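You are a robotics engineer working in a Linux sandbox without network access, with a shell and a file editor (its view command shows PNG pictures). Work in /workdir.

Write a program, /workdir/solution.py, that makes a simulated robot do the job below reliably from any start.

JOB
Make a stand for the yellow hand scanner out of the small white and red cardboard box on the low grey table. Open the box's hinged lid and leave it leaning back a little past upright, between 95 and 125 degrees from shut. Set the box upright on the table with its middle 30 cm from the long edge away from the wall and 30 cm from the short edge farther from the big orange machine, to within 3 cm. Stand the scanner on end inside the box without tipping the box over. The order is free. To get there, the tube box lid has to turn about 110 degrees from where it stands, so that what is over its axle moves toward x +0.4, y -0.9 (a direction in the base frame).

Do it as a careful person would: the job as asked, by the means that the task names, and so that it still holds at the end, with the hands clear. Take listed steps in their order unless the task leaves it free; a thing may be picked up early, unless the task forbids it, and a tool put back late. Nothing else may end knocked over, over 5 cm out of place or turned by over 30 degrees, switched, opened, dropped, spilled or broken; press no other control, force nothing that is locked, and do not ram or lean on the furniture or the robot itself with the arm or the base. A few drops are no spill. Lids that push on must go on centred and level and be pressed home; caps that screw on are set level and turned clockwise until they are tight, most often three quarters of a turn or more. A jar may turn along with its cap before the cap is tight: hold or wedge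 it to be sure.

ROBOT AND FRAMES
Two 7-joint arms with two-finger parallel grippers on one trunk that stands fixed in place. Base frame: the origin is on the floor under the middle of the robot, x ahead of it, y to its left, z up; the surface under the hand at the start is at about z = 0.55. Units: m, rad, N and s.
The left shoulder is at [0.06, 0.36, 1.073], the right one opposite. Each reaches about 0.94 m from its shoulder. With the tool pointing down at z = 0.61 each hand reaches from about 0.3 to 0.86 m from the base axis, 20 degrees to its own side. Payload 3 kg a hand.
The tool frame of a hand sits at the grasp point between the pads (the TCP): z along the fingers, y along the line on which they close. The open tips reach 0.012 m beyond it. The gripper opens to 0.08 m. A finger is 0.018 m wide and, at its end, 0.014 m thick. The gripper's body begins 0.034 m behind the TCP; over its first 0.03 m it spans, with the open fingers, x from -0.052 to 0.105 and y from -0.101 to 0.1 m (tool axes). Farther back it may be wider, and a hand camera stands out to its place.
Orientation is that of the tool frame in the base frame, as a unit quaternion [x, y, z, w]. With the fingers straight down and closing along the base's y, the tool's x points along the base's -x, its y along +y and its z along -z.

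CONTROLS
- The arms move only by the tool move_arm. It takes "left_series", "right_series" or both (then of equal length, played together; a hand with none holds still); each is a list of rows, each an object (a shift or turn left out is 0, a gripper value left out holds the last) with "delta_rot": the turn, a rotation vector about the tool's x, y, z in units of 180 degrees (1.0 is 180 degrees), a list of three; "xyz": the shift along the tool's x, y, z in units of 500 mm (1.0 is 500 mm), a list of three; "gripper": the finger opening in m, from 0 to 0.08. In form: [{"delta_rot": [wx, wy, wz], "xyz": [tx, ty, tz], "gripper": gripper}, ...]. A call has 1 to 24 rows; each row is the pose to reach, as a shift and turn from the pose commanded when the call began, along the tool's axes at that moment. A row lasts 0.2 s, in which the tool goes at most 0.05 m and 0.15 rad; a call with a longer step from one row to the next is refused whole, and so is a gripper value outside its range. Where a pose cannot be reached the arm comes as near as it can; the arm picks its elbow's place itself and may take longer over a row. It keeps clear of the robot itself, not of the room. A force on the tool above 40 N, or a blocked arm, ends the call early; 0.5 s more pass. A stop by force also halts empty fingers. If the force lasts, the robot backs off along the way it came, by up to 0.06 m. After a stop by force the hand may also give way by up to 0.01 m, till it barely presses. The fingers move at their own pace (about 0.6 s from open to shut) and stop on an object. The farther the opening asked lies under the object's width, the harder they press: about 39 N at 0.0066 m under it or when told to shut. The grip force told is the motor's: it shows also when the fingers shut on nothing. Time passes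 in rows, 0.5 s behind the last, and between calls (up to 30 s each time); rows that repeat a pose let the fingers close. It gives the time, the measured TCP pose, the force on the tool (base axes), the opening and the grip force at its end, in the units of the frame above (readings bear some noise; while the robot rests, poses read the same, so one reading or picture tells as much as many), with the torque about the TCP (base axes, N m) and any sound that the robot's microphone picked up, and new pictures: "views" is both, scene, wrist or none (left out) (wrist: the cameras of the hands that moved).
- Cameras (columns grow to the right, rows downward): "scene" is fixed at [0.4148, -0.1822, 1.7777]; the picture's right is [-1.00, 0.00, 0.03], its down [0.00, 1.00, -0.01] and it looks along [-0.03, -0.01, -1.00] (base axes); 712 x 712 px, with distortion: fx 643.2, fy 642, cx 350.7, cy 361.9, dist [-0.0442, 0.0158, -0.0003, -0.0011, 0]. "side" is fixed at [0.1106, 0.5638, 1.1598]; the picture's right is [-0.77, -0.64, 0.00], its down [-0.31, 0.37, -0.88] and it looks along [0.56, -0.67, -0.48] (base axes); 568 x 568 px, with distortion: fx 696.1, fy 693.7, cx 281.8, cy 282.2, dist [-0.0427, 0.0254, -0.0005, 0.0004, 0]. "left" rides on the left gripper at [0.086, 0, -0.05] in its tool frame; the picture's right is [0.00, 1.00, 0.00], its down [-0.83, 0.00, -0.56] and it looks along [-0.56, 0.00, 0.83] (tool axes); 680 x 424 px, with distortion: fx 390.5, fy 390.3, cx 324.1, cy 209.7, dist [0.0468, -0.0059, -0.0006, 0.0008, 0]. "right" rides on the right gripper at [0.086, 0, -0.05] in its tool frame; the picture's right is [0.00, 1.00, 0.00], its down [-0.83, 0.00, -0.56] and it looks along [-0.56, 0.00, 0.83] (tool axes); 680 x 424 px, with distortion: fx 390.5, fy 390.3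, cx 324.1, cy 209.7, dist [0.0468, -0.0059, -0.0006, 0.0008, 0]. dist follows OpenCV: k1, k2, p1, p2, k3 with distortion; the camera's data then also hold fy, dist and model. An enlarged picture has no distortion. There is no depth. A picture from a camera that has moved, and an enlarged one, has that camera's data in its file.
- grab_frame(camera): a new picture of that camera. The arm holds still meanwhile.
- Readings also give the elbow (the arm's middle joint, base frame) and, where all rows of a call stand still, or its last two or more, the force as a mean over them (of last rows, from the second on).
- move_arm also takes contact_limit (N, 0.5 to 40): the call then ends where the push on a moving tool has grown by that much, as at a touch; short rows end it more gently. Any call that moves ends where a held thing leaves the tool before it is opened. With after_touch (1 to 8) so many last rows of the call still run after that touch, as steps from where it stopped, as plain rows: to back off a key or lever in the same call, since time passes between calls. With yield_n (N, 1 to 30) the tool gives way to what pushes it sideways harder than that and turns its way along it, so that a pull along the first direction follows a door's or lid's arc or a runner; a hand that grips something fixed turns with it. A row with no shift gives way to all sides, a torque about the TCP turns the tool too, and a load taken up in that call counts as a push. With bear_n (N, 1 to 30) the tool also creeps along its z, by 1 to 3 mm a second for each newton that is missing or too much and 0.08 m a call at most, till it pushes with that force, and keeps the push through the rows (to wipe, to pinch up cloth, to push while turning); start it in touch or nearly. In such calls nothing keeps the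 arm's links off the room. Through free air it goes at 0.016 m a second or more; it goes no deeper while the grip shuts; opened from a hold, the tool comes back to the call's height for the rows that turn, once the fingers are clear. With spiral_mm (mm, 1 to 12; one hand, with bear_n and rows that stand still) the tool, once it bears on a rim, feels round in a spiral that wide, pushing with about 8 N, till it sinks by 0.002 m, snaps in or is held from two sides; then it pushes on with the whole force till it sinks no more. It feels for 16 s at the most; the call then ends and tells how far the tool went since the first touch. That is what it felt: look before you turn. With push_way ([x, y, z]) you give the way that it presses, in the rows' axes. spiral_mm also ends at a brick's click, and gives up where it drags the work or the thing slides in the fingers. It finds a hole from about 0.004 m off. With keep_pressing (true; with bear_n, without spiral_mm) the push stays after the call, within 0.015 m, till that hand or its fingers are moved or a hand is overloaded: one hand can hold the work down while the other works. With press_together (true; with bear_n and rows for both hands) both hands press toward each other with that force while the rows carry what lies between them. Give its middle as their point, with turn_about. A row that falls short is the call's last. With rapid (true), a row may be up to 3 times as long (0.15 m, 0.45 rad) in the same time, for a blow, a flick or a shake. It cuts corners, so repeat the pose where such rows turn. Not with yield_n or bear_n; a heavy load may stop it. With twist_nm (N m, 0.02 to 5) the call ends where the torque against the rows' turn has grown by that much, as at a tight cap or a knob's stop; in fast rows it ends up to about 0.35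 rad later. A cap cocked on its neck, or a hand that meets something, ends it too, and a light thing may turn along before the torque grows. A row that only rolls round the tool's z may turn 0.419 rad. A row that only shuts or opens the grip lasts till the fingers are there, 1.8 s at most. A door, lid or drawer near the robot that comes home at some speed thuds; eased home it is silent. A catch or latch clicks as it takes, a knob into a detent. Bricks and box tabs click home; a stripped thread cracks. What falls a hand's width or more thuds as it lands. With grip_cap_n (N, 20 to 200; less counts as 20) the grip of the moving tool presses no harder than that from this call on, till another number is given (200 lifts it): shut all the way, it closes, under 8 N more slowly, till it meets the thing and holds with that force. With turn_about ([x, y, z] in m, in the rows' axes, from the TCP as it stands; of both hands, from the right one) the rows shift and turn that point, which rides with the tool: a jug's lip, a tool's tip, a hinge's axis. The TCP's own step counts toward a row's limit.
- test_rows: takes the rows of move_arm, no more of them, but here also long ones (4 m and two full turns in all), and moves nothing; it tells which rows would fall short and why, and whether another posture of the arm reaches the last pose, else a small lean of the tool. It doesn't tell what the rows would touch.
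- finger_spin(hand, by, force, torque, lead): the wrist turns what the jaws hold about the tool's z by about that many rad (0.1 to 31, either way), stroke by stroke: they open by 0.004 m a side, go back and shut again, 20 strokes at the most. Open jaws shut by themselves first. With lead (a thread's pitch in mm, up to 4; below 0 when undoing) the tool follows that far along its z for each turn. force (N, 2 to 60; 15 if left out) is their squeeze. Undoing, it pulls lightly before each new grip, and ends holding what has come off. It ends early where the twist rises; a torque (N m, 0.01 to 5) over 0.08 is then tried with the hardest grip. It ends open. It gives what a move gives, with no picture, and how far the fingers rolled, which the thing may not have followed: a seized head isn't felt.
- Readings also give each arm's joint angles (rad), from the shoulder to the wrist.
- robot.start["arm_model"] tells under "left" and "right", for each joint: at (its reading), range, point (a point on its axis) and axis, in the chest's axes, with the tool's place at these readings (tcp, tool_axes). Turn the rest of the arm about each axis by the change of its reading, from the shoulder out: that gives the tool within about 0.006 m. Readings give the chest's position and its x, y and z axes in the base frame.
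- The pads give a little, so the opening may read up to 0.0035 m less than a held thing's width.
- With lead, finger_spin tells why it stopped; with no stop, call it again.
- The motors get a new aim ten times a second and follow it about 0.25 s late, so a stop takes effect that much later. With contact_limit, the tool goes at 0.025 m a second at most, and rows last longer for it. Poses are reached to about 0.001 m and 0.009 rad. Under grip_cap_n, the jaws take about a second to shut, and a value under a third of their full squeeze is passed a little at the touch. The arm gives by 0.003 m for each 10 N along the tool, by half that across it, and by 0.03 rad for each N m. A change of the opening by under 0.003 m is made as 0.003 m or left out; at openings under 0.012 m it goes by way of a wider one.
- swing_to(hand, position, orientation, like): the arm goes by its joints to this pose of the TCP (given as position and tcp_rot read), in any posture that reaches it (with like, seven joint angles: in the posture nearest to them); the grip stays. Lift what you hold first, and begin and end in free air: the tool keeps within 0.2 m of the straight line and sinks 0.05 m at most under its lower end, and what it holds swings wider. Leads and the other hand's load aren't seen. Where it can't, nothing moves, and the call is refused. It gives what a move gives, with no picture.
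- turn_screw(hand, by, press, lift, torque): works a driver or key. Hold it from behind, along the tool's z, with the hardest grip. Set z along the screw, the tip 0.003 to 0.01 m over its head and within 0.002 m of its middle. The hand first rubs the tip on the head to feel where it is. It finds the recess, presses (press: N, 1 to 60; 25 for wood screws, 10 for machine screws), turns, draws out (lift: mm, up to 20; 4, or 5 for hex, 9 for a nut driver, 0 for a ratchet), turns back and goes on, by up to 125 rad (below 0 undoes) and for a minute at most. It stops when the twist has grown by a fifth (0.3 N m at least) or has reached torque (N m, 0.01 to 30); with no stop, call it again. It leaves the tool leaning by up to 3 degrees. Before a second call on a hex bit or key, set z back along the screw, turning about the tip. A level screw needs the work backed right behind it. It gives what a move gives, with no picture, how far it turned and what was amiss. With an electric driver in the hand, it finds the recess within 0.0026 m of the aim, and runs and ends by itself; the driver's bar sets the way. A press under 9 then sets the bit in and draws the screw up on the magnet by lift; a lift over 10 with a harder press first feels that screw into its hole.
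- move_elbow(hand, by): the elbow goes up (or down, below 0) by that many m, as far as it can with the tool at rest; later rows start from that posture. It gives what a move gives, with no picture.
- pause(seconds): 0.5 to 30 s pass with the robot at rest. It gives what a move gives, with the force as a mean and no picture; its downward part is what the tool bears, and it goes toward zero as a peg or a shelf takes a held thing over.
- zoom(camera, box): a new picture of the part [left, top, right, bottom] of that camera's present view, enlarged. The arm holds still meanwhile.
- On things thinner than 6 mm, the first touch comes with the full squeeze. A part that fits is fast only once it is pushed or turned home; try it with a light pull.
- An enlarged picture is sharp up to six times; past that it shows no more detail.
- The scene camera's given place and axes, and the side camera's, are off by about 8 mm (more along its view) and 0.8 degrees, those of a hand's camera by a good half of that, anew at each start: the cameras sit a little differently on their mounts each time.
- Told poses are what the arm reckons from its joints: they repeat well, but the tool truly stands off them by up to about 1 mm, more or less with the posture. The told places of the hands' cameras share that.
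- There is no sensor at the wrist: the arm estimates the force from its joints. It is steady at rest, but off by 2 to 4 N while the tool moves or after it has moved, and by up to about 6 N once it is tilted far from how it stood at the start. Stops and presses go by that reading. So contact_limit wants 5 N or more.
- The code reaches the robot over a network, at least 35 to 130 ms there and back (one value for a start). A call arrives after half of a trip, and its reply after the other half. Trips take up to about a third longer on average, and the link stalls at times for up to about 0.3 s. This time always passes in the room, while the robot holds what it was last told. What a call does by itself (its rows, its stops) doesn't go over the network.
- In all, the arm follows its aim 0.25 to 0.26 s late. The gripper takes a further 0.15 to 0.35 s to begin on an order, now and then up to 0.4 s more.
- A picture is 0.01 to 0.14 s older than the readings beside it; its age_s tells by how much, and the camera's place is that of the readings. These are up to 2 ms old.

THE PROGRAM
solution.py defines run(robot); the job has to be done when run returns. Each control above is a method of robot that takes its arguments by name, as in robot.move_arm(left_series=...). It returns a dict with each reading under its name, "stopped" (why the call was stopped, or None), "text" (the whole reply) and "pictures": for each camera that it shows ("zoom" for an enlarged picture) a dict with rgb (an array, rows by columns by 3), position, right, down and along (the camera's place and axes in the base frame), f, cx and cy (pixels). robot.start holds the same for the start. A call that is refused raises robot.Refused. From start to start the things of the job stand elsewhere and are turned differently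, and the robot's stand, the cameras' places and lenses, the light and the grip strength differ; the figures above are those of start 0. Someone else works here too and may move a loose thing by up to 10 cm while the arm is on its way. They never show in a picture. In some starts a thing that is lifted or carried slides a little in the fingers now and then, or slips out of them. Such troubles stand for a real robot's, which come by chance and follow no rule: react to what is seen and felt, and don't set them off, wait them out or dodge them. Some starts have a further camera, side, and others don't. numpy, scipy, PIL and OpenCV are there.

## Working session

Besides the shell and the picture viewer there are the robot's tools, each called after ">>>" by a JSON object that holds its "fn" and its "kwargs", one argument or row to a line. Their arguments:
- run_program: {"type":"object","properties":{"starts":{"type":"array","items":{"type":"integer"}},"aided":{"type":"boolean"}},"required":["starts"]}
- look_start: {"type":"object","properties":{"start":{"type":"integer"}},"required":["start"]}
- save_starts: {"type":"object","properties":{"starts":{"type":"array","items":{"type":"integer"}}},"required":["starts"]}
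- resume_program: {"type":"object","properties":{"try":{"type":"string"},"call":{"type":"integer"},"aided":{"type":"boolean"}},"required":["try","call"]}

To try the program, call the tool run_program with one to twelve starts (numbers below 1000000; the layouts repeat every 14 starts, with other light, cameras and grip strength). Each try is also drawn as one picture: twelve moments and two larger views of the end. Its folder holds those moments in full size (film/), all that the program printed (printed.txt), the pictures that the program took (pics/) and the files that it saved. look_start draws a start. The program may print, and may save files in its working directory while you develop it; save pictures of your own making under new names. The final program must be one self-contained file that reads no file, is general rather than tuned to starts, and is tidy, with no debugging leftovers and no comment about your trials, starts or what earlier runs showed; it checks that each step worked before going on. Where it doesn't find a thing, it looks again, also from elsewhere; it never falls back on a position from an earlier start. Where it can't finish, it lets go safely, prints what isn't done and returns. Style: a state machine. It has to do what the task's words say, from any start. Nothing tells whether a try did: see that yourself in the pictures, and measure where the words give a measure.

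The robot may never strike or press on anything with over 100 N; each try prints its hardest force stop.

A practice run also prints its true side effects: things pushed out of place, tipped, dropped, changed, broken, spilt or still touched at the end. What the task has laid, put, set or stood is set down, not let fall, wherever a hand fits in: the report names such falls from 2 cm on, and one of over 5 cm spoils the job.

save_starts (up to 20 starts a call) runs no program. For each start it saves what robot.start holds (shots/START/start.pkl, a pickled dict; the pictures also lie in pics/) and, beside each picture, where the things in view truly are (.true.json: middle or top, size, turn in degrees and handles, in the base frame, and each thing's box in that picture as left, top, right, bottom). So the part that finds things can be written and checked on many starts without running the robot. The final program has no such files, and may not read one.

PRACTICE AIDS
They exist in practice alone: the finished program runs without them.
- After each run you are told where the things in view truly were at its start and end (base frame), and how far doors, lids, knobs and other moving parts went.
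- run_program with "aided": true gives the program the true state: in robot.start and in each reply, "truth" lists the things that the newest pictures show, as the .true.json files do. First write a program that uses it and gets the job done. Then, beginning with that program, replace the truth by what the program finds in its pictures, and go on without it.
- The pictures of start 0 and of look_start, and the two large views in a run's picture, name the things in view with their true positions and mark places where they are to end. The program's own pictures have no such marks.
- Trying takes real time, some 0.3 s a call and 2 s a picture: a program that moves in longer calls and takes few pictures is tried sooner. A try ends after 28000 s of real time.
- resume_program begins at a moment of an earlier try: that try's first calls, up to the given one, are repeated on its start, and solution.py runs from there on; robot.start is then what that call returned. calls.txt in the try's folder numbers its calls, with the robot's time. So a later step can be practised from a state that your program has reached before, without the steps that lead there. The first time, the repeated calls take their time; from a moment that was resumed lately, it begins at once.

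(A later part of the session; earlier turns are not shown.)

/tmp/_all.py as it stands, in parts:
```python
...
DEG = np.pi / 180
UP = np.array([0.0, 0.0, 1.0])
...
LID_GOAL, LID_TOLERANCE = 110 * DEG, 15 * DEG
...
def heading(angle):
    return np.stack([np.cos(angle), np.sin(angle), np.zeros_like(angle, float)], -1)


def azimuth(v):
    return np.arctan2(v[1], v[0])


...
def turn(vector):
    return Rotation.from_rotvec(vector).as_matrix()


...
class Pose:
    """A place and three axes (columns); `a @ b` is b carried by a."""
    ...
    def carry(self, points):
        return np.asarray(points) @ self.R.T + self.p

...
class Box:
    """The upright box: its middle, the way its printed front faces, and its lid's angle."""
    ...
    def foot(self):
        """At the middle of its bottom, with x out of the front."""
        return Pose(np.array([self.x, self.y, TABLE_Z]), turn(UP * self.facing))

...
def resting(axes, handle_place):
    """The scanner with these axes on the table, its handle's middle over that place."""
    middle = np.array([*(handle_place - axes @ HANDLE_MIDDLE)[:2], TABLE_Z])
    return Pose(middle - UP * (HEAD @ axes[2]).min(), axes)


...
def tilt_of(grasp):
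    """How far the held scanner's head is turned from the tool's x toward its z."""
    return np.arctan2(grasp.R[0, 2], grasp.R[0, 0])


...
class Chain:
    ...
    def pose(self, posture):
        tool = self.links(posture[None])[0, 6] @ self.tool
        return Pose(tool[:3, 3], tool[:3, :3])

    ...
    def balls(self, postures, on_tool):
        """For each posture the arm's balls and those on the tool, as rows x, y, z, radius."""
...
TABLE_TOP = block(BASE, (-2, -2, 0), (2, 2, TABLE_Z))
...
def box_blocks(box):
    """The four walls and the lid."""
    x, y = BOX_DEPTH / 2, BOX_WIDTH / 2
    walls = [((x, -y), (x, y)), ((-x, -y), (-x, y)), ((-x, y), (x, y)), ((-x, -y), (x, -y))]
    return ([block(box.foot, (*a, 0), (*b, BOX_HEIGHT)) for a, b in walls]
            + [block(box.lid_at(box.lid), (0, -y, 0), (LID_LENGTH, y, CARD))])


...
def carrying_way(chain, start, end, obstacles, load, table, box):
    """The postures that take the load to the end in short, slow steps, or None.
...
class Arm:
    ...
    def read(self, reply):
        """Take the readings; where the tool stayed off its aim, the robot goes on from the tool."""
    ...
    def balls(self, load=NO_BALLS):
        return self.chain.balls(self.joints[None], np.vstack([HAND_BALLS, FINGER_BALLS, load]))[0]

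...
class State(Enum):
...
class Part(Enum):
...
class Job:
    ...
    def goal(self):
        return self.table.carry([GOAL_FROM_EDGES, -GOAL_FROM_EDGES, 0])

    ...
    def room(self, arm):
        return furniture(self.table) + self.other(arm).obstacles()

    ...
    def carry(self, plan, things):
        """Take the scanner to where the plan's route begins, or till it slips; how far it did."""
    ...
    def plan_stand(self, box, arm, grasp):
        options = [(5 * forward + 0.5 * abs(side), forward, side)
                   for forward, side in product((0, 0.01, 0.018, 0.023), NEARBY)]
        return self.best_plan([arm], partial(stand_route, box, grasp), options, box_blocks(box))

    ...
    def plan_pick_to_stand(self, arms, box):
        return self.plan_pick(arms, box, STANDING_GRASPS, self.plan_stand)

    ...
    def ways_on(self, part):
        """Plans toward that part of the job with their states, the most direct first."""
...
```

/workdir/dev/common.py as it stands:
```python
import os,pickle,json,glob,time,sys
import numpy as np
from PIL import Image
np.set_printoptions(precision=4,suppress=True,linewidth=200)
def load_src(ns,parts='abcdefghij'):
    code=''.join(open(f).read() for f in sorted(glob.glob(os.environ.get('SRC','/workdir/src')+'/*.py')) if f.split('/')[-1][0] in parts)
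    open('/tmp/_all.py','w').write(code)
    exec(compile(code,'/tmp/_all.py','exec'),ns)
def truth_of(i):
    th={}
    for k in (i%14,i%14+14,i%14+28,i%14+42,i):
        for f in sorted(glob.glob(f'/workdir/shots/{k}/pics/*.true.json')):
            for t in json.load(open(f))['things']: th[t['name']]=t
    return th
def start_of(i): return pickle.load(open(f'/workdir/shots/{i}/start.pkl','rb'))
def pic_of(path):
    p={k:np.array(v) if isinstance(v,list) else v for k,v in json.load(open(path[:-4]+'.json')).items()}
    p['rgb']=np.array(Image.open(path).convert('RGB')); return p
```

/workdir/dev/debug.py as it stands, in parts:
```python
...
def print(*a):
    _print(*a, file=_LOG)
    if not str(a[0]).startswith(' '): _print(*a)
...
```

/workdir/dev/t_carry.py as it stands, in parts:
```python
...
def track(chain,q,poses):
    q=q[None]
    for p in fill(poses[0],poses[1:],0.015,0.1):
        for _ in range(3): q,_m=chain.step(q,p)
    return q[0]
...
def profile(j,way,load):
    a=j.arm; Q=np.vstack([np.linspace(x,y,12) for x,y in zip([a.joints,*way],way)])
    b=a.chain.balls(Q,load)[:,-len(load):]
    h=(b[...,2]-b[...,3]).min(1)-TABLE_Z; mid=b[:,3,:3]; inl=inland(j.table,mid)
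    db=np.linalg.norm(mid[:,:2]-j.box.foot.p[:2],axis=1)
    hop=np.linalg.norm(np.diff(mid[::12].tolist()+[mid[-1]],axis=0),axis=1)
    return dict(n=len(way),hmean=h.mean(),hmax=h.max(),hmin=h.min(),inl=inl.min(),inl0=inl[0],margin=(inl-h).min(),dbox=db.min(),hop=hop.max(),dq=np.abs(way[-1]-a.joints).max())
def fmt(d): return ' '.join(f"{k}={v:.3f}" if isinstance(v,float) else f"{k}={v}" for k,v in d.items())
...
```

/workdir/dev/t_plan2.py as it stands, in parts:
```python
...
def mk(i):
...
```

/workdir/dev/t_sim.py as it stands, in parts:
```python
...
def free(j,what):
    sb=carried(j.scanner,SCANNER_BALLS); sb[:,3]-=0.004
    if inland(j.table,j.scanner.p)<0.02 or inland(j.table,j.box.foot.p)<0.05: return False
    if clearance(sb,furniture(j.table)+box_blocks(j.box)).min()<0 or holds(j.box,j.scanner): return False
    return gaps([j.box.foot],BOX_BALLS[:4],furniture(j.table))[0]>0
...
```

>>> {"fn": "resume_program", "kwargs": {
  "try": "036_start114",
  "call": 107,
  "aided": true
}}

```text
start 114: the program ran to its end; ended at 192 s after 0 calls; force stops 0; side effects: scanner on the floor; refuse sack was pushed out of place; picture: runs/037_start114/film.png
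truly, at the start (base frame, m): tube box lid middle [0.505, -0.034, 0.646], turned to -0.0 degrees (shut 0.0, open 150.0); tube box middle [0.504, -0.033, 0.597], turned 55.0 degrees; low table top [0.65, -0.18, 0.55], turned 180.0 degrees; hand scanner middle [0.61, 0.177, 0.568], turned -9.0 degrees; banded blank bundle middle [0.839, -0.438, 0.966], turned -87.0 degrees; banded blank bundle middle [0.838, -0.463, 0.902], turned -94.0 degrees; banded blank bundle middle [0.831, -0.44, 1.03], turned -88.0 degrees; banded blank bundle middle [0.838, -0.458, 0.838], turned -92.0 degrees; scanner button middle [0.615, 0.176, 0.582], slid to -0.0 (shut 0.0, open 0.003); banded blank bundle middle [0.83, -0.467, 0.774], turned -90.0 degrees; banded blank bundle middle [0.834, -0.433, 1.094], turned -87.0 degrees; banded blank bundle middle [0.47, -0.405, 0.587], turned -102.0 degrees; banded blank bundle middle [0.84, -0.458, 0.71], turned -90.0 degrees; banded blank bundle middle [0.829, -0.461, 0.646], turned -93.0 degrees
truly, at the end (base frame, m): tube box lid middle [0.654, 0.025, 0.696], turned to 111.3 degrees (shut 0.0, open 150.0); tube box middle [0.651, -0.051, 0.597], turned -2.0 degrees; low table top [0.65, -0.18, 0.55], turned 180.0 degrees; hand scanner middle [0.553, 0.423, 0.172], turned 122.0 degrees; tubebox top [0.651, -0.051, 0.553], turned -2.0 degrees
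truly, parts that move: tube box lid turns from 0 (shut) to 150 (open) degrees: -0 at the start, -0 to 111.3 on the way, 111.3 at the end; scanner button slides from 0 (shut) to 3 (open) mm: -0 at the start, -0 to -0 on the way, -0 at the end; tube filler air valve turns from 0 (shut) to 90 (open) degrees: 90 at the start, 90 to 90 on the way, 90 at the end
time: 192.2
left_position: [0.3994, 0.4989, 1.0]
left_tcp_rot: [0.585, 0.806, -0.05, 0.072]
left_wrist_force: [0.2, 0.6, 0.0]
left_ft_torque: [-0.17, 0.06, -0.26]
left_grip_width: 0.08
left_grip_force: 0.1
left_joint angles: [-0.134, -0.475, -0.33, 2.73, 0.035, 0.881, -1.705]
left_elbow: [-0.018, 0.3761, 1.3901]
right_position: [0.6543, 0.1509, 0.7937]
right_tcp_rot: [0.925, -0.328, 0.129, -0.14]
right_wrist_force: [0.8, -0.6, 1.1]
right_ft_torque: [0.04, 0.1, -0.06]
right_grip_width: 0.0
right_grip_force: 28.5
right_joint angles: [0.969, 1.005, -0.3, 1.422, 0.318, 0.386, -1.885]
right_elbow: [0.2551, -0.119, 1.1761]
chest position: [0.0003, -0.0003, 1.073]
chest axes: [[1.0, -0.0003, -0.0001], [0.0003, 1.0, 0.0004], [0.0001, -0.0004, 1.0]]
stopped (right hand): the held thing left the tool; the commanded pose is now the measured one
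```

```bash
cd /workdir; cp dev/final_v5.py solution.py
```

```text
(no output)
```

```bash
cd /workdir; ls dev; for f in dev/t_carry*.py; do echo "== $f"; cat $f; done; cat dev/build.sh; nproc
```

```text
build.sh
common.py
data.py
debug.py
ed.py
ev.sh
exp1.py
exp2.py
exp3.py
exp4.py
fake_slip.py
fault.py
final_v1.py
final_v2.py
final_v3.py
final_v4.py
final_v5.py
force_lay.py
held_all.py
kin0.py
lib0.py
meas1.py
mont.py
mount10.npy
ov.py
sc.sh
src_v2
src_v3
src_v4
t_101.py
t_92.py
t_box.py
t_carry.py
t_carry_plot.py
t_col.py
t_g.py
t_g2.py
t_h.py
t_h2.py
t_h3.py
t_h4.py
t_head.py
t_head2.py
t_head3.py
t_iou.py
t_lay.py
t_loc.py
t_loop.py
t_loop2.py
t_plan.py
t_plan2.py
t_rect.py
t_sc.py
t_sc2.py
t_seq.py
t_seq2.py
t_seq3.py
t_sim.py
t_stress.py
t_stuck.py
t_tab.py
t_v.py
t_why.py
== dev/t_carry.py
import sys, time, pickle, os; sys.path.insert(0,'dev')
import numpy as np
exec(open('dev/t_sim.py').read().split('\nif __name__')[0])
def track(chain,q,poses):
    q=q[None]
    for p in fill(poses[0],poses[1:],0.015,0.1):
        for _ in range(3): q,_m=chain.step(q,p)
    return q[0]
def ready(kind,k):
    """job with the box at its goal and a plan for the pick"""
    if kind=='plain':
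        j=mk(k); j.box=replace(j.box,lid=LID_GOAL); p=j.plan_box_to_goal()
        j.box=Box(*j.goal[:2],j.box.facing+p.option[1],LID_GOAL) if p else Box(*j.goal[:2],-1.9,LID_GOAL)
    else: j=case(kind,k)
    state,plan=next(((s,p) for s,p in j.ways_on(Part.SCANNER) if p),(None,None))
    if state not in (State.STAND_SCANNER,State.LAY_SCANNER_ASIDE): return None
    j.arm=a=plan.arm; j.grasp,=plan.option
    a.joints=track(a.chain,plan.posture,plan.route.approach+plan.route.work); a.pose=a.aim=a.chain.pose(a.joints)
    return j,state
def profile(j,way,load):
    a=j.arm; Q=np.vstack([np.linspace(x,y,12) for x,y in zip([a.joints,*way],way)])
    b=a.chain.balls(Q,load)[:,-len(load):]
    h=(b[...,2]-b[...,3]).min(1)-TABLE_Z; mid=b[:,3,:3]; inl=inland(j.table,mid)
    db=np.linalg.norm(mid[:,:2]-j.box.foot.p[:2],axis=1)
    hop=np.linalg.norm(np.diff(mid[::12].tolist()+[mid[-1]],axis=0),axis=1)
    return dict(n=len(way),hmean=h.mean(),hmax=h.max(),hmin=h.min(),inl=inl.min(),inl0=inl[0],margin=(inl-h).min(),dbox=db.min(),hop=hop.max(),dq=np.abs(way[-1]-a.joints).max())
def fmt(d): return ' '.join(f"{k}={v:.3f}" if isinstance(v,float) else f"{k}={v}" for k,v in d.items())
if __name__=='__main__':
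    kind=sys.argv[1]
    for k in eval(sys.argv[2]):
        r=ready(kind,k)
        if not r: print(k,'no pick'); continue
        j=r[0]; a=j.arm
        def go(tag,plan,things):
            if not plan: print(k,tag,'NO PLAN'); return
            t=time.process_time(); way=carrying_way(a.chain,a.joints,plan.posture,[*j.room(a),*things],plan.route.load,j.table,j.box); t=time.process_time()-t
            print(k,tag,a.hand,fmt(profile(j,way,plan.route.load)) if way else 'NO WAY','%.1fs cost %.2f step %.2f'%(t,plan.cost,np.abs(np.diff([a.joints,*way],axis=0)).max() if way else 0),flush=True)
        def lay(high=False):
            plan=j.plan_lay(j.box,a,j.grasp,high) or j.plan_lay(j.box,a,j.grasp,high,True)
            if plan and high: a.joints=track(a.chain,a.joints,[a.pose,raised(a.pose,plan.route.load)])
            go('lay',plan,[TRAVEL_FLOOR] if high else [TABLE_TOP,*box_blocks(j.box)])
        if r[1] is State.STAND_SCANNER:
            if kind!='plain' and len(sys.argv)>3: continue
            plan=j.plan_stand(j.box,a,j.grasp); go('stand',plan,[TABLE_TOP,*box_blocks(j.box)])
            if kind=='plain':
                a.joints=track(a.chain,plan.posture,plan.route.approach+plan.route.work[:1]); a.pose=a.chain.pose(a.joints)
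                j.grasp=j.grasp.nudged([0,0,0,0,np.random.default_rng(k).uniform(-.2,.2),0]).shifted([-0.008,0,0])
                go('again',j.plan_stand(j.box,a,j.grasp),[TABLE_TOP,*box_blocks(j.box)])
                lay(True)
        else: lay()
== dev/t_carry_plot.py
import sys; sys.path.insert(0,'dev')
exec(open('dev/t_carry.py').read().split('\nif __name__')[0])
kind=sys.argv[1]; ims=[]
for k in eval(sys.argv[2]):
    r=ready(kind,k)
    if not r or r[1] is not State.STAND_SCANNER: continue
    j=r[0]; a=j.arm; plan=j.plan_stand(j.box,a,j.grasp); load=plan.route.load
    way=carrying_way(a.chain,a.joints,plan.posture,[*j.room(a),TABLE_TOP,*box_blocks(j.box)],load,j.table,j.box)
    im=np.full((330,330,3),255,np.uint8)
    px=lambda p:(np.array([-j.table.local(p)[...,1]+0.04,0.5-j.table.local(p)[...,0]]).T*600).astype(np.int32)
    cv2.polylines(im,[px(j.table.carry([[.6,0,0],[0,0,0],[0,-.86,0]]))],False,(0,0,0),2)
    cv2.polylines(im,[px(j.box.corners[[0,2,6,4]])],True,(0,0,255),2); cv2.line(im,*map(lambda p:tuple(map(int,p)),px(j.box.corners[8:])),(0,0,255),1)
    if way:
        Q=np.array([a.joints,*way]); b=a.chain.balls(Q,load)[:,-len(load):]
        d=a.chain.balls(between(Q,65),load)[:,-len(load):,:3].mean(1); cv2.polylines(im,[px(d)],False,(255,0,0),1)
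        for x in b:
            p,q=px(np.array([x[0,:3],x[-2:,:3].mean(0)])); cv2.line(im,tuple(map(int,p)),tuple(map(int,q)),(0,180,220),2); cv2.circle(im,tuple(map(int,q)),4,(0,0,0),-1)
        print(k,'hop',np.round(100*np.linalg.norm(np.diff(b[...,:3].mean(1)[:,:2],axis=0),axis=1)),'h',np.round(100*((b[...,2]-b[...,3]).min(1)-TABLE_Z)))
    cv2.putText(im,f"{k} {a.hand}",(40,15),0,0.5,(0,0,0),1); ims.append(im)
while len(ims)%5: ims.append(ims[0]*0)
cv2.imwrite('view/tracks.png',np.vstack([np.hstack(ims[k:k+5]) for k in range(0,len(ims),5)]))
#!/bin/sh
cd /workdir
if [ "$1" = dev ]; then cat src/*.py dev/debug.py > solution.py; else cat src/*.py > solution.py; fi
python3 -c "import ast;ast.parse(open('solution.py').read())" && wc -l solution.py
2
```

```bash
cd /workdir; cat dev/t_sim.py; time python3 dev/t_carry.py plain "range(14)"
```

```text
import sys, time, pickle; sys.path.insert(0,'dev')
import numpy as np
exec(open('dev/t_plan2.py').read().split("if __name__")[0])
def simulate(j,limit=9):
    seq=[]
    for _ in range(limit):
        un=j.undone()
        state,plan=next(((s,p) for s,p in j.ways_on(un[0]) if p),(None,None))
        if not plan: return seq+['STUCK:'+un[0].name]
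        j.arm=plan.arm; tag=state.name.split('_')[0]+'-'+plan.arm.hand[0]+'%.1f'%plan.cost
        if state is State.DRAG_BOX: j.box=Box(*plan.option[0][:2],j.box.facing,0.)
        elif state is State.OPEN_LID:
            p=j.box.foot.carry([-0.017,0,0]); j.box=Box(*p[:2],j.box.facing,LID_GOAL); tag+='t%d'%round(plan.option[0]/DEG)
        elif state is State.MOVE_BOX: j.box=Box(*plan.option[0][:2],j.box.facing+plan.option[1],j.box.lid)
        elif state is State.STAND_SCANNER: return seq+[tag]
        elif state is State.LAY_SCANNER_ASIDE:
            g,=plan.option; lay=j.plan_lay(j.box,plan.arm,g); j.scanner=lay.route.work[0]@g.inverse()
            if g.R[0,0]<0: tag+='rev'
        else: tag=globals()['apply'](j,state,plan,tag)
        seq.append(tag)
    return seq+['LOOP']
def free(j,what):
    sb=carried(j.scanner,SCANNER_BALLS); sb[:,3]-=0.004
    if inland(j.table,j.scanner.p)<0.02 or inland(j.table,j.box.foot.p)<0.05: return False
    if clearance(sb,furniture(j.table)+box_blocks(j.box)).min()<0 or holds(j.box,j.scanner): return False
    return gaps([j.box.foot],BOX_BALLS[:4],furniture(j.table))[0]>0
FIN={}
def case(kind,k):
    rng=np.random.default_rng([k,len(kind)]); i=k%14
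    while True:
        j=mk(i); d=rng.uniform(0.05,0.1)*heading(rng.uniform(0,7))
        if kind=='rand':
            b=j.table.carry([rng.uniform(.07,.42),-rng.uniform(.08,.5),0]); j.box=Box(*b[:2],rng.uniform(0,7),0.)
            j.scanner=resting(turn(UP*rng.uniform(0,7)),j.table.carry([rng.uniform(.05,.4),-rng.uniform(.05,.45),0]))
            if np.linalg.norm(j.scanner.p-b)<0.16 or np.linalg.norm(j.scanner.p[:2]-[0,0])>0.72 or np.linalg.norm(b[:2])>0.72: continue
        elif kind=='box': j.box=j.box.plus([d[0],d[1],rng.uniform(-.15,.15),0])
        else:
            if i not in FIN:
                j.box=replace(j.box,lid=LID_GOAL); p=j.plan_box_to_goal()
                FIN[i]=Box(*j.goal[:2],j.box.facing+p.option[1],LID_GOAL) if p else Box(*j.goal[:2],-1.9,LID_GOAL)
            j.box=FIN[i]
            if kind=='shift': j.scanner=Pose(j.scanner.p+d,turn(UP*rng.uniform(-.15,.15))@j.scanner.R)
            else:
                t=min(rng.uniform(0,1.3),1); p=j.scanner.p*(1-t)+t*j.box.foot.carry([0.08,0,0])+rng.normal(size=3)*0.08
                j.scanner=resting(turn(UP*rng.uniform(0,7))@turn([rng.integers(4)*np.pi/2,0,0]),p)
        if free(j,kind): return j
if __name__=='__main__':
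    kind=sys.argv[1]
    for k in eval(sys.argv[2]):
        j=case(kind,k); s,b=j.scanner,j.box; t=time.time(); seq=simulate(j)
        print(k,'sc',j.table.local(s.p)[:2].round(2),'%.0f'%(azimuth(s.R[:,0])/DEG),'z%.0f'%s.R[2,2],'box',j.table.local(b.foot.p)[:2].round(2),'%.0f'%(wrap(b.facing)/DEG),'tx%.2f'%j.table.p[0],*seq,'%.0fs'%(time.time()-t),flush=True)
0 stand left n=6 hmean=0.045 hmax=0.114 hmin=0.035 inl=0.134 inl0=0.134 margin=0.093 dbox=0.095 hop=0.108 dq=2.494 4.5s cost 0.27 step 0.47
0 again left n=1 hmean=0.111 hmax=0.115 hmin=0.107 inl=0.208 inl0=0.299 margin=0.093 dbox=0.004 hop=0.100 dq=0.138 0.0s cost 0.12 step 0.14
0 lay left n=7 hmean=0.260 hmax=0.280 hmin=0.241 inl=0.056 inl0=0.299 margin=-0.185 dbox=0.005 hop=0.167 dq=2.456 4.5s cost 0.17 step 0.57
1 stand left n=6 hmean=0.046 hmax=0.114 hmin=0.035 inl=0.060 inl0=0.060 margin=0.025 dbox=0.095 hop=0.103 dq=1.658 4.7s cost 0.25 step 0.36
1 again left n=2 hmean=0.114 hmax=0.117 hmin=0.106 inl=0.216 inl0=0.291 margin=0.101 dbox=0.010 hop=0.055 dq=0.138 0.9s cost 0.14 step 0.08
1 lay left n=8 hmean=0.260 hmax=0.279 hmin=0.241 inl=0.056 inl0=0.291 margin=-0.185 dbox=0.010 hop=0.166 dq=2.559 5.1s cost 0.17 step 0.60
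2 stand left n=8 hmean=0.044 hmax=0.114 hmin=0.035 inl=0.076 inl0=0.076 margin=0.041 dbox=0.095 hop=0.100 dq=3.344 5.7s cost 0.38 step 0.49
2 again left n=2 hmean=0.118 hmax=0.126 hmin=0.107 inl=0.205 inl0=0.282 margin=0.091 dbox=0.018 hop=0.050 dq=0.235 1.0s cost 0.34 step 0.14
2 lay left n=8 hmean=0.260 hmax=0.279 hmin=0.241 inl=0.056 inl0=0.282 margin=-0.185 dbox=0.017 hop=0.171 dq=2.587 5.0s cost 0.17 step 0.61
3 stand left n=9 hmean=0.055 hmax=0.115 hmin=0.035 inl=0.041 inl0=0.041 margin=0.006 dbox=0.095 hop=0.104 dq=2.170 6.7s cost 0.34 step 0.31
3 again left n=2 hmean=0.130 hmax=0.152 hmin=0.108 inl=0.185 inl0=0.277 margin=0.033 dbox=0.020 hop=0.170 dq=0.224 0.9s cost 0.39 step 0.39
3 lay left n=8 hmean=0.259 hmax=0.278 hmin=0.241 inl=0.056 inl0=0.277 margin=-0.185 dbox=0.024 hop=0.119 dq=2.826 5.1s cost 0.18 step 0.57
4 stand left n=8 hmean=0.044 hmax=0.114 hmin=0.035 inl=0.067 inl0=0.067 margin=0.032 dbox=0.095 hop=0.106 dq=2.645 5.4s cost 0.37 step 0.42
4 again left n=3 hmean=0.100 hmax=0.143 hmin=0.049 inl=0.161 inl0=0.299 margin=0.054 dbox=0.005 hop=0.138 dq=0.173 1.2s cost 0.14 step 0.11
4 lay left n=7 hmean=0.260 hmax=0.278 hmin=0.241 inl=0.056 inl0=0.299 margin=-0.185 dbox=0.005 hop=0.169 dq=2.689 4.4s cost 0.20 step 0.59
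5 stand left n=9 hmean=0.043 hmax=0.114 hmin=0.035 inl=0.058 inl0=0.058 margin=0.023 dbox=0.095 hop=0.102 dq=1.354 6.6s cost 0.23 step 0.19
5 again left n=1 hmean=0.111 hmax=0.115 hmin=0.107 inl=0.206 inl0=0.299 margin=0.091 dbox=0.001 hop=0.105 dq=0.150 0.0s cost 0.10 step 0.15
5 lay left n=6 hmean=0.260 hmax=0.278 hmin=0.241 inl=0.056 inl0=0.299 margin=-0.185 dbox=0.010 hop=0.166 dq=2.376 4.0s cost 0.16 step 0.58
6 stand right n=10 hmean=0.043 hmax=0.115 hmin=0.035 inl=0.113 inl0=0.113 margin=0.078 dbox=0.095 hop=0.113 dq=2.223 7.4s cost 0.52 step 0.32
6 again right n=3 hmean=0.103 hmax=0.146 hmin=0.055 inl=0.237 inl0=0.297 margin=0.091 dbox=0.009 hop=0.148 dq=0.178 1.6s cost 0.37 step 0.17
6 lay right n=9 hmean=0.260 hmax=0.282 hmin=0.241 inl=0.108 inl0=0.297 margin=-0.133 dbox=0.009 hop=0.175 dq=1.882 5.6s cost 0.71 step 0.44
7 stand left n=8 hmean=0.044 hmax=0.114 hmin=0.035 inl=0.093 inl0=0.093 margin=0.057 dbox=0.095 hop=0.113 dq=2.672 5.7s cost 0.82 step 0.41
7 again left n=3 hmean=0.101 hmax=0.148 hmin=0.047 inl=0.145 inl0=0.286 margin=0.051 dbox=0.014 hop=0.150 dq=0.176 1.3s cost 0.52 step 0.16
7 lay left n=9 hmean=0.259 hmax=0.278 hmin=0.241 inl=0.056 inl0=0.286 margin=-0.185 dbox=0.014 hop=0.171 dq=3.198 5.8s cost 0.21 step 0.66
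8 stand left n=7 hmean=0.044 hmax=0.114 hmin=0.035 inl=0.060 inl0=0.060 margin=0.025 dbox=0.095 hop=0.109 dq=2.494 5.1s cost 0.27 step 0.43
8 again left n=2 hmean=0.113 hmax=0.115 hmin=0.107 inl=0.207 inl0=0.294 margin=0.092 dbox=0.006 hop=0.056 dq=0.173 1.1s cost 0.18 step 0.10
8 lay left n=7 hmean=0.260 hmax=0.279 hmin=0.241 inl=0.056 inl0=0.294 margin=-0.185 dbox=0.006 hop=0.169 dq=2.397 4.4s cost 0.16 step 0.58
9 stand right n=11 hmean=0.043 hmax=0.115 hmin=0.035 inl=0.082 inl0=0.082 margin=0.047 dbox=0.095 hop=0.123 dq=3.657 7.3s cost 0.75 step 0.37
9 again right n=2 hmean=0.128 hmax=0.147 hmin=0.108 inl=0.249 inl0=0.298 margin=0.102 dbox=0.006 hop=0.135 dq=0.155 0.9s cost 0.37 step 0.13
9 lay right n=11 hmean=0.260 hmax=0.282 hmin=0.241 inl=0.077 inl0=0.298 margin=-0.164 dbox=0.006 hop=0.177 dq=2.271 6.6s cost 0.59 step 0.43
10 stand left n=7 hmean=0.045 hmax=0.114 hmin=0.035 inl=0.130 inl0=0.130 margin=0.091 dbox=0.095 hop=0.115 dq=3.054 4.7s cost 0.29 step 0.51
10 again left n=1 hmean=0.111 hmax=0.114 hmin=0.108 inl=0.208 inl0=0.297 margin=0.093 dbox=0.004 hop=0.110 dq=0.205 0.0s cost 0.10 step 0.20
10 lay left n=6 hmean=0.260 hmax=0.278 hmin=0.241 inl=0.056 inl0=0.297 margin=-0.185 dbox=0.015 hop=0.164 dq=2.471 3.8s cost 0.17 step 0.58
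11 stand left n=7 hmean=0.044 hmax=0.114 hmin=0.035 inl=0.072 inl0=0.072 margin=0.037 dbox=0.095 hop=0.099 dq=2.156 5.1s cost 0.65 step 0.34
11 again NO PLAN
11 lay left n=8 hmean=0.260 hmax=0.279 hmin=0.241 inl=0.088 inl0=0.270 margin=-0.153 dbox=0.030 hop=0.112 dq=3.292 4.9s cost 0.40 step 0.59
12 stand left n=6 hmean=0.045 hmax=0.114 hmin=0.035 inl=0.050 inl0=0.050 margin=0.015 dbox=0.095 hop=0.121 dq=2.210 4.9s cost 0.21 step 0.44
12 again left n=2 hmean=0.115 hmax=0.119 hmin=0.107 inl=0.214 inl0=0.292 margin=0.099 dbox=0.008 hop=0.056 dq=0.257 0.9s cost 0.17 step 0.14
12 lay left n=7 hmean=0.260 hmax=0.280 hmin=0.241 inl=0.056 inl0=0.292 margin=-0.185 dbox=0.008 hop=0.146 dq=2.429 4.4s cost 0.16 step 0.57
13 stand right n=10 hmean=0.043 hmax=0.115 hmin=0.035 inl=0.134 inl0=0.157 margin=0.095 dbox=0.095 hop=0.127 dq=3.726 7.3s cost 0.60 step 0.42
13 again right n=2 hmean=0.128 hmax=0.146 hmin=0.108 inl=0.248 inl0=0.298 margin=0.102 dbox=0.002 hop=0.144 dq=0.163 1.5s cost 0.33 step 0.15
13 lay right n=11 hmean=0.260 hmax=0.280 hmin=0.241 inl=0.056 inl0=0.298 margin=-0.185 dbox=0.002 hop=0.174 dq=2.800 6.2s cost 0.45 step 0.58
real	3m28.337s
user	4m46.787s
sys	0m0.260s
```

```bash
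cd /workdir; cat dev/t_plan2.py | head -40; cat > dev/t_114.py <<'E'
import sys; sys.path.insert(0,'dev')
exec(open('dev/t_carry.py').read().split('\nif __name__')[0])
j=mk(2); j.box=Box(0.651,-0.051,-92*DEG,111.3*DEG); print(j.scanner, j.table.p)
for a in j.arms:
    j.arm=a; a.joints=a.home_joints
    plan=j.plan_pick_to_stand([a],j.box)
    print(a.hand,plan.cost,plan.posture,tilt_of(plan.option[0])/DEG)
    j.grasp,=plan.option
    a.joints=track(a.chain,plan.posture,plan.route.approach+plan.route.work); a.pose=a.aim=a.chain.pose(a.joints)
    st=j.plan_stand(j.box,a,j.grasp); print(' from',a.joints,'\n to  ',st.posture,st.cost,st.option)
    way=carrying_way(a.chain,a.joints,st.posture,[*j.room(a),TABLE_TOP,*box_blocks(j.box)],st.route.load,j.table,j.box)
    print(fmt(profile(j,way,st.route.load)))
    for q in way: 
        b=a.chain.balls(q[None],st.route.load)[0,-6:]; print(q.round(2),b[:,:3].mean(0).round(3), (b[:,2]-b[:,3]).min().round(3))
    a.joints=a.home_joints
print(j.arms[0].chain.low,j.arms[0].chain.high)
E
python3 dev/t_114.py
```

```text
import sys, time, numpy as np
sys.path.insert(0,'dev')
from common import *
load_src(globals())
class R:
    Refused=KeyError
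    def __init__(s,i): s.start=start_of(i)
def mk(i):
    j=Job(R(i)); T=truth_of(i)
    for a in j.arms:
        q=a.joints[None]
        for p in fill(a.pose,[a.home],0.02,0.05):
            for _ in range(3): q,_m=a.chain.step(q,p)
        a.joints=a.home_joints=q[0]; a.pose=a.aim=a.home
    t=T['low table']['top'] if 'top' in T['low table'] else T['low table']['centre']
    j.table=Pose(np.array([t[0]-0.3,t[1]+0.43,0.55]),np.eye(3))
    b,s=T['tube box'],T['hand scanner']
    j.box=Box(*b['centre'][:2],(b['yaw']-90)*DEG,0.0); j.scanner=Pose(np.array(s['centre']),turn(UP*s['yaw']*DEG))
    return j
def show(p): return f"{p.cost:.2f} {p.arm and p.arm.hand} {[np.round(np.array(o,float),2).tolist() if not isinstance(o,(Pose,tuple)) else '' for o in p.option]}"
if __name__=='__main__':
    for i in range(14):
        j=mk(i); t=time.time(); p=j.plan_lid(j.box); print(i,show(p),'%.1fs'%(time.time()-t))
        if i in (4,6,8):
            if i==4: j.box=Box(.697,-.317,139*DEG,0)
            if i==6: j.box=Box(.664,-.193,-105*DEG,0)
            t=time.time(); print('   lid',show(j.plan_lid(j.box)),'drag',show(j.plan_drag()),'%.1fs'%(time.time()-t))
Pose(p=array([0.61 , 0.177, 0.568]), R=array([[ 0.9877,  0.1564,  0.    ],
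       [-0.1564,  0.9877,  0.    ],
       [ 0.    ,  0.    ,  1.    ]])) [0.35 0.25 0.55]Traceback (most recent call last):
  File "/workdir/dev/t_114.py", line 7, in <module>
    print(a.hand,plan.cost,plan.posture,tilt_of(plan.option[0])/DEG)
                                                ~~~~~~~~~~~^^^
IndexError: tuple index out of range
```

```bash
cd /workdir; sed -i 's/^for a in j.arms:/for a in j.arms[1:]:/' dev/t_114.py; python3 dev/t_114.py
```

```text
Pose(p=array([0.61 , 0.177, 0.568]), R=array([[ 0.9877,  0.1564,  0.    ],
       [-0.1564,  0.9877,  0.    ],
       [ 0.    ,  0.    ,  1.    ]])) [0.35 0.25 0.55]
right 1.5438661238869609 [ 1.4334  0.9631 -0.6081  1.6408 -0.0937  0.4475 -1.802 ] 31.999999999999993
 from [ 1.2783  1.4627 -0.5355  1.2131 -0.047   0.3785 -1.6989] 
 to   [-0.281   0.7749  0.4775  1.9151  1.1271  0.7688 -2.4263] 0.268096470032777 [0, np.float64(0.0)]
n=10 hmean=0.072 hmax=0.201 hmin=0.035 inl=0.076 inl0=0.076 margin=-0.068 dbox=0.095 hop=0.208 dq=1.559
[ 1.22  1.33 -0.48  1.34  0.09  0.5  -1.75] [0.621 0.111 0.617] 0.589
[ 1.14  1.19 -0.35  1.43  0.23  0.53 -1.84] [0.594 0.116 0.63 ] 0.592
[ 0.94  0.97 -0.28  1.43  0.34  0.35 -1.93] [0.72  0.122 0.797] 0.751
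[ 0.67  0.92 -0.24  1.54  0.45  0.37 -1.98] [ 0.782 -0.069  0.767] 0.716
[ 0.47  0.96 -0.15  1.67  0.54  0.5  -2.03] [ 0.706 -0.186  0.652] 0.597
[ 0.33  0.92 -0.03  1.73  0.61  0.5  -2.09] [ 0.687 -0.193  0.65 ] 0.589
[ 0.19  0.87  0.1   1.79  0.72  0.51 -2.17] [ 0.671 -0.191  0.656] 0.59
[ 0.04  0.85  0.22  1.85  0.83  0.55 -2.25] [ 0.652 -0.193  0.66 ] 0.59
[-0.13  0.84  0.32  1.9   0.96  0.61 -2.34] [ 0.633 -0.198  0.665] 0.591
[-0.28  0.77  0.48  1.92  1.13  0.77 -2.43] [ 0.648 -0.147  0.741] 0.664
[-2.8623 -1.7279 -2.8623  0.1047 -2.8623 -0.576  -3.6477] [2.8623 1.7279 2.8623 3.0369 2.8623 2.5    2.0769]
```

```bash
cd /workdir; cp -r src dev/src_v5; grep -h Setback runs/03[0-6]*/printed.txt | sort | uniq -c | sort -rn; cat > dev/t_cases.py <<'E'
"""Collect carry problems (start, end, ...) for the offline comparison of carry planners."""
import sys; sys.path.insert(0,'dev')
exec(open('dev/t_carry.py').read().split('\nif __name__')[0])
out=[]
def record(tag,j):
    state,plan=next(((s,p) for s,p in j.ways_on(Part.SCANNER) if p),(None,None))
    if state not in (State.STAND_SCANNER,State.LAY_SCANNER_ASIDE): print(tag,'no pick'); return
    j.arm=a=plan.arm; j.grasp,=plan.option
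    a.joints=track(a.chain,plan.posture,plan.route.approach+plan.route.work)
    nxt=(j.plan_stand if state is State.STAND_SCANNER else j.plan_lay)(j.box,a,j.grasp)
    if nxt:
        out.append((tag+'-'+state.name[:3]+'-'+a.hand[0],I,a.hand,a.joints.copy(),nxt.posture,nxt.route.load,(j.box.x,j.box.y,j.box.facing,j.box.lid)))
        print(out[-1][0],'%.2f'%plan.cost,flush=True)
    a.joints=a.home_joints
for I in eval(sys.argv[1]):
    j=mk(I); sc=j.scanner; rng=np.random.default_rng(I)
    for helper in j.arms:
        facing=azimuth(j.goal-helper.chain.points[0])+120*DEG*helper.outward
        j.box=Box(*j.goal[:2],facing,LID_GOAL)
        j.scanner=sc; j.arm=helper; record(f'{I}{helper.hand[0]}plain',j)
        for n in range(2):
            while True:
                if n==0: j.scanner=Pose(sc.p+rng.uniform(.05,.1)*heading(rng.uniform(0,7)),turn(UP*rng.uniform(-.15,.15))@sc.R)
                else:
                    t=min(rng.uniform(0,1.3),1); p=sc.p*(1-t)+t*j.box.foot.carry([0.08,0,0])+rng.normal(size=3)*0.08
                    j.scanner=resting(turn(UP*rng.uniform(0,7))@turn([rng.integers(4)*np.pi/2,0,0]),p)
                if free(j,''): break
            j.arm=helper; record(f'{I}{helper.hand[0]}'+('shift','drop')[n],j)
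pickle.dump(out,open(sys.argv[2],'wb'))
E
export OMP_NUM_THREADS=1 OPENBLAS_NUM_THREADS=1
(python3 dev/t_cases.py "range(0,14,2)" /tmp/cases0.pkl > /tmp/c0.txt 2>&1 &  python3 dev/t_cases.py "range(1,14,2)" /tmp/cases1.pkl > /tmp/c1.txt 2>&1; wait); cat /tmp/c0.txt /tmp/c1.txt | paste - - - - - -
```

```text
     18 Setback in STAND_SCANNER: the hand was stopped with the scanner
     16 Setback in OPEN_LID: the box has been moved
     13 Setback in SURVEY: the table, the box or the scanner does not show
      8 Setback in STAND_SCANNER: the arm was stopped on its way
      6 Setback in PICK_SCANNER: the scanner has been moved
      6 Setback in PICK_SCANNER: the scanner did not come up
      5 Setback in PICK_SCANNER: the scanner slid in the fingers
      4 Setback in LAY_SCANNER_ASIDE: the hand was stopped with the scanner
      1 Setback in STAND_SCANNER: the box has been moved
      1 Setback in OPEN_LID: the hand was stopped over the box
      1 Setback in INSPECT: the scanner is not where it was
      1 Setback in DRAG_BOX: the box has been moved
0lplain-STA-l 0.69	0lshift-STA-l 0.62	0ldrop-STA-l 0.87	0rplain-STA-r 1.26	0rshift-STA-r 3.16	0rdrop-LAY-r 3.25
2lplain-STA-l 0.92	2lshift-STA-l 0.88	2ldrop-STA-l 0.94	2rplain-STA-r 1.55	2rshift-STA-r 1.04	2rdrop no pick
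4lplain-STA-l 0.86	4lshift-LAY-l 2.51	4ldrop no pick	4rplain-STA-r 1.27	4rshift-STA-r 1.53	4rdrop-LAY-r 1.64
6lplain-STA-l 0.55	6lshift-STA-l 0.62	6ldrop-STA-l 0.92	6rplain-STA-r 0.88	6rshift-STA-r 1.43	6rdrop-STA-r 1.79
8lplain-STA-l 0.43	8lshift-STA-l 0.41	8ldrop-STA-l 1.23	8rplain-STA-r 2.03	8rshift-STA-r 2.57	8rdrop-STA-r 1.23
10lplain-STA-l 0.48	10lshift-STA-l 0.45	10ldrop-STA-l 1.00	10rplain-STA-r 1.19	10rshift-LAY-l 1.86	10rdrop-STA-r 0.85
12lplain-STA-l 0.47	12lshift-STA-l 0.58	12ldrop no pick	12rplain-STA-r 1.99	12rshift-STA-r 4.01	12rdrop-LAY-r 1.65
1lplain-STA-l 0.86	1lshift-STA-l 1.02	1ldrop-STA-l 3.28	1rplain-LAY-l 2.16	1rshift-LAY-l 4.61	1rdrop no pick
3lplain-STA-l 0.82	3lshift-STA-l 0.62	3ldrop no pick	3rplain-STA-r 0.84	3rshift-LAY-r 3.26	3rdrop-STA-r 1.60
5lplain-STA-l 0.42	5lshift-LAY-l 1.31	5ldrop-STA-l 2.21	5rplain-STA-r 0.93	5rshift-STA-r 0.95	5rdrop no pick
7lplain-STA-l 1.54	7lshift-STA-l 1.74	7ldrop no pick	7rplain-LAY-r 2.15	7rshift-LAY-r 3.50	7rdrop-STA-r 0.80
9lplain-STA-l 1.28	9lshift-STA-l 3.42	9ldrop-STA-l 1.72	9rplain-STA-r 1.80	9rshift-STA-r 1.16	9rdrop no pick
11lplain-STA-l 1.83	11lshift-STA-l 1.95	11ldrop-STA-l 1.63	11rplain-LAY-l 3.03	11rshift-LAY-l 1.62	11rdrop-STA-r 0.76
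13lplain-STA-l 0.98	13lshift-STA-l 1.02	13ldrop-LAY-l 3.24	13rplain-STA-r 1.16	13rshift-STA-r 2.07	13rdrop-STA-r 1.48
```

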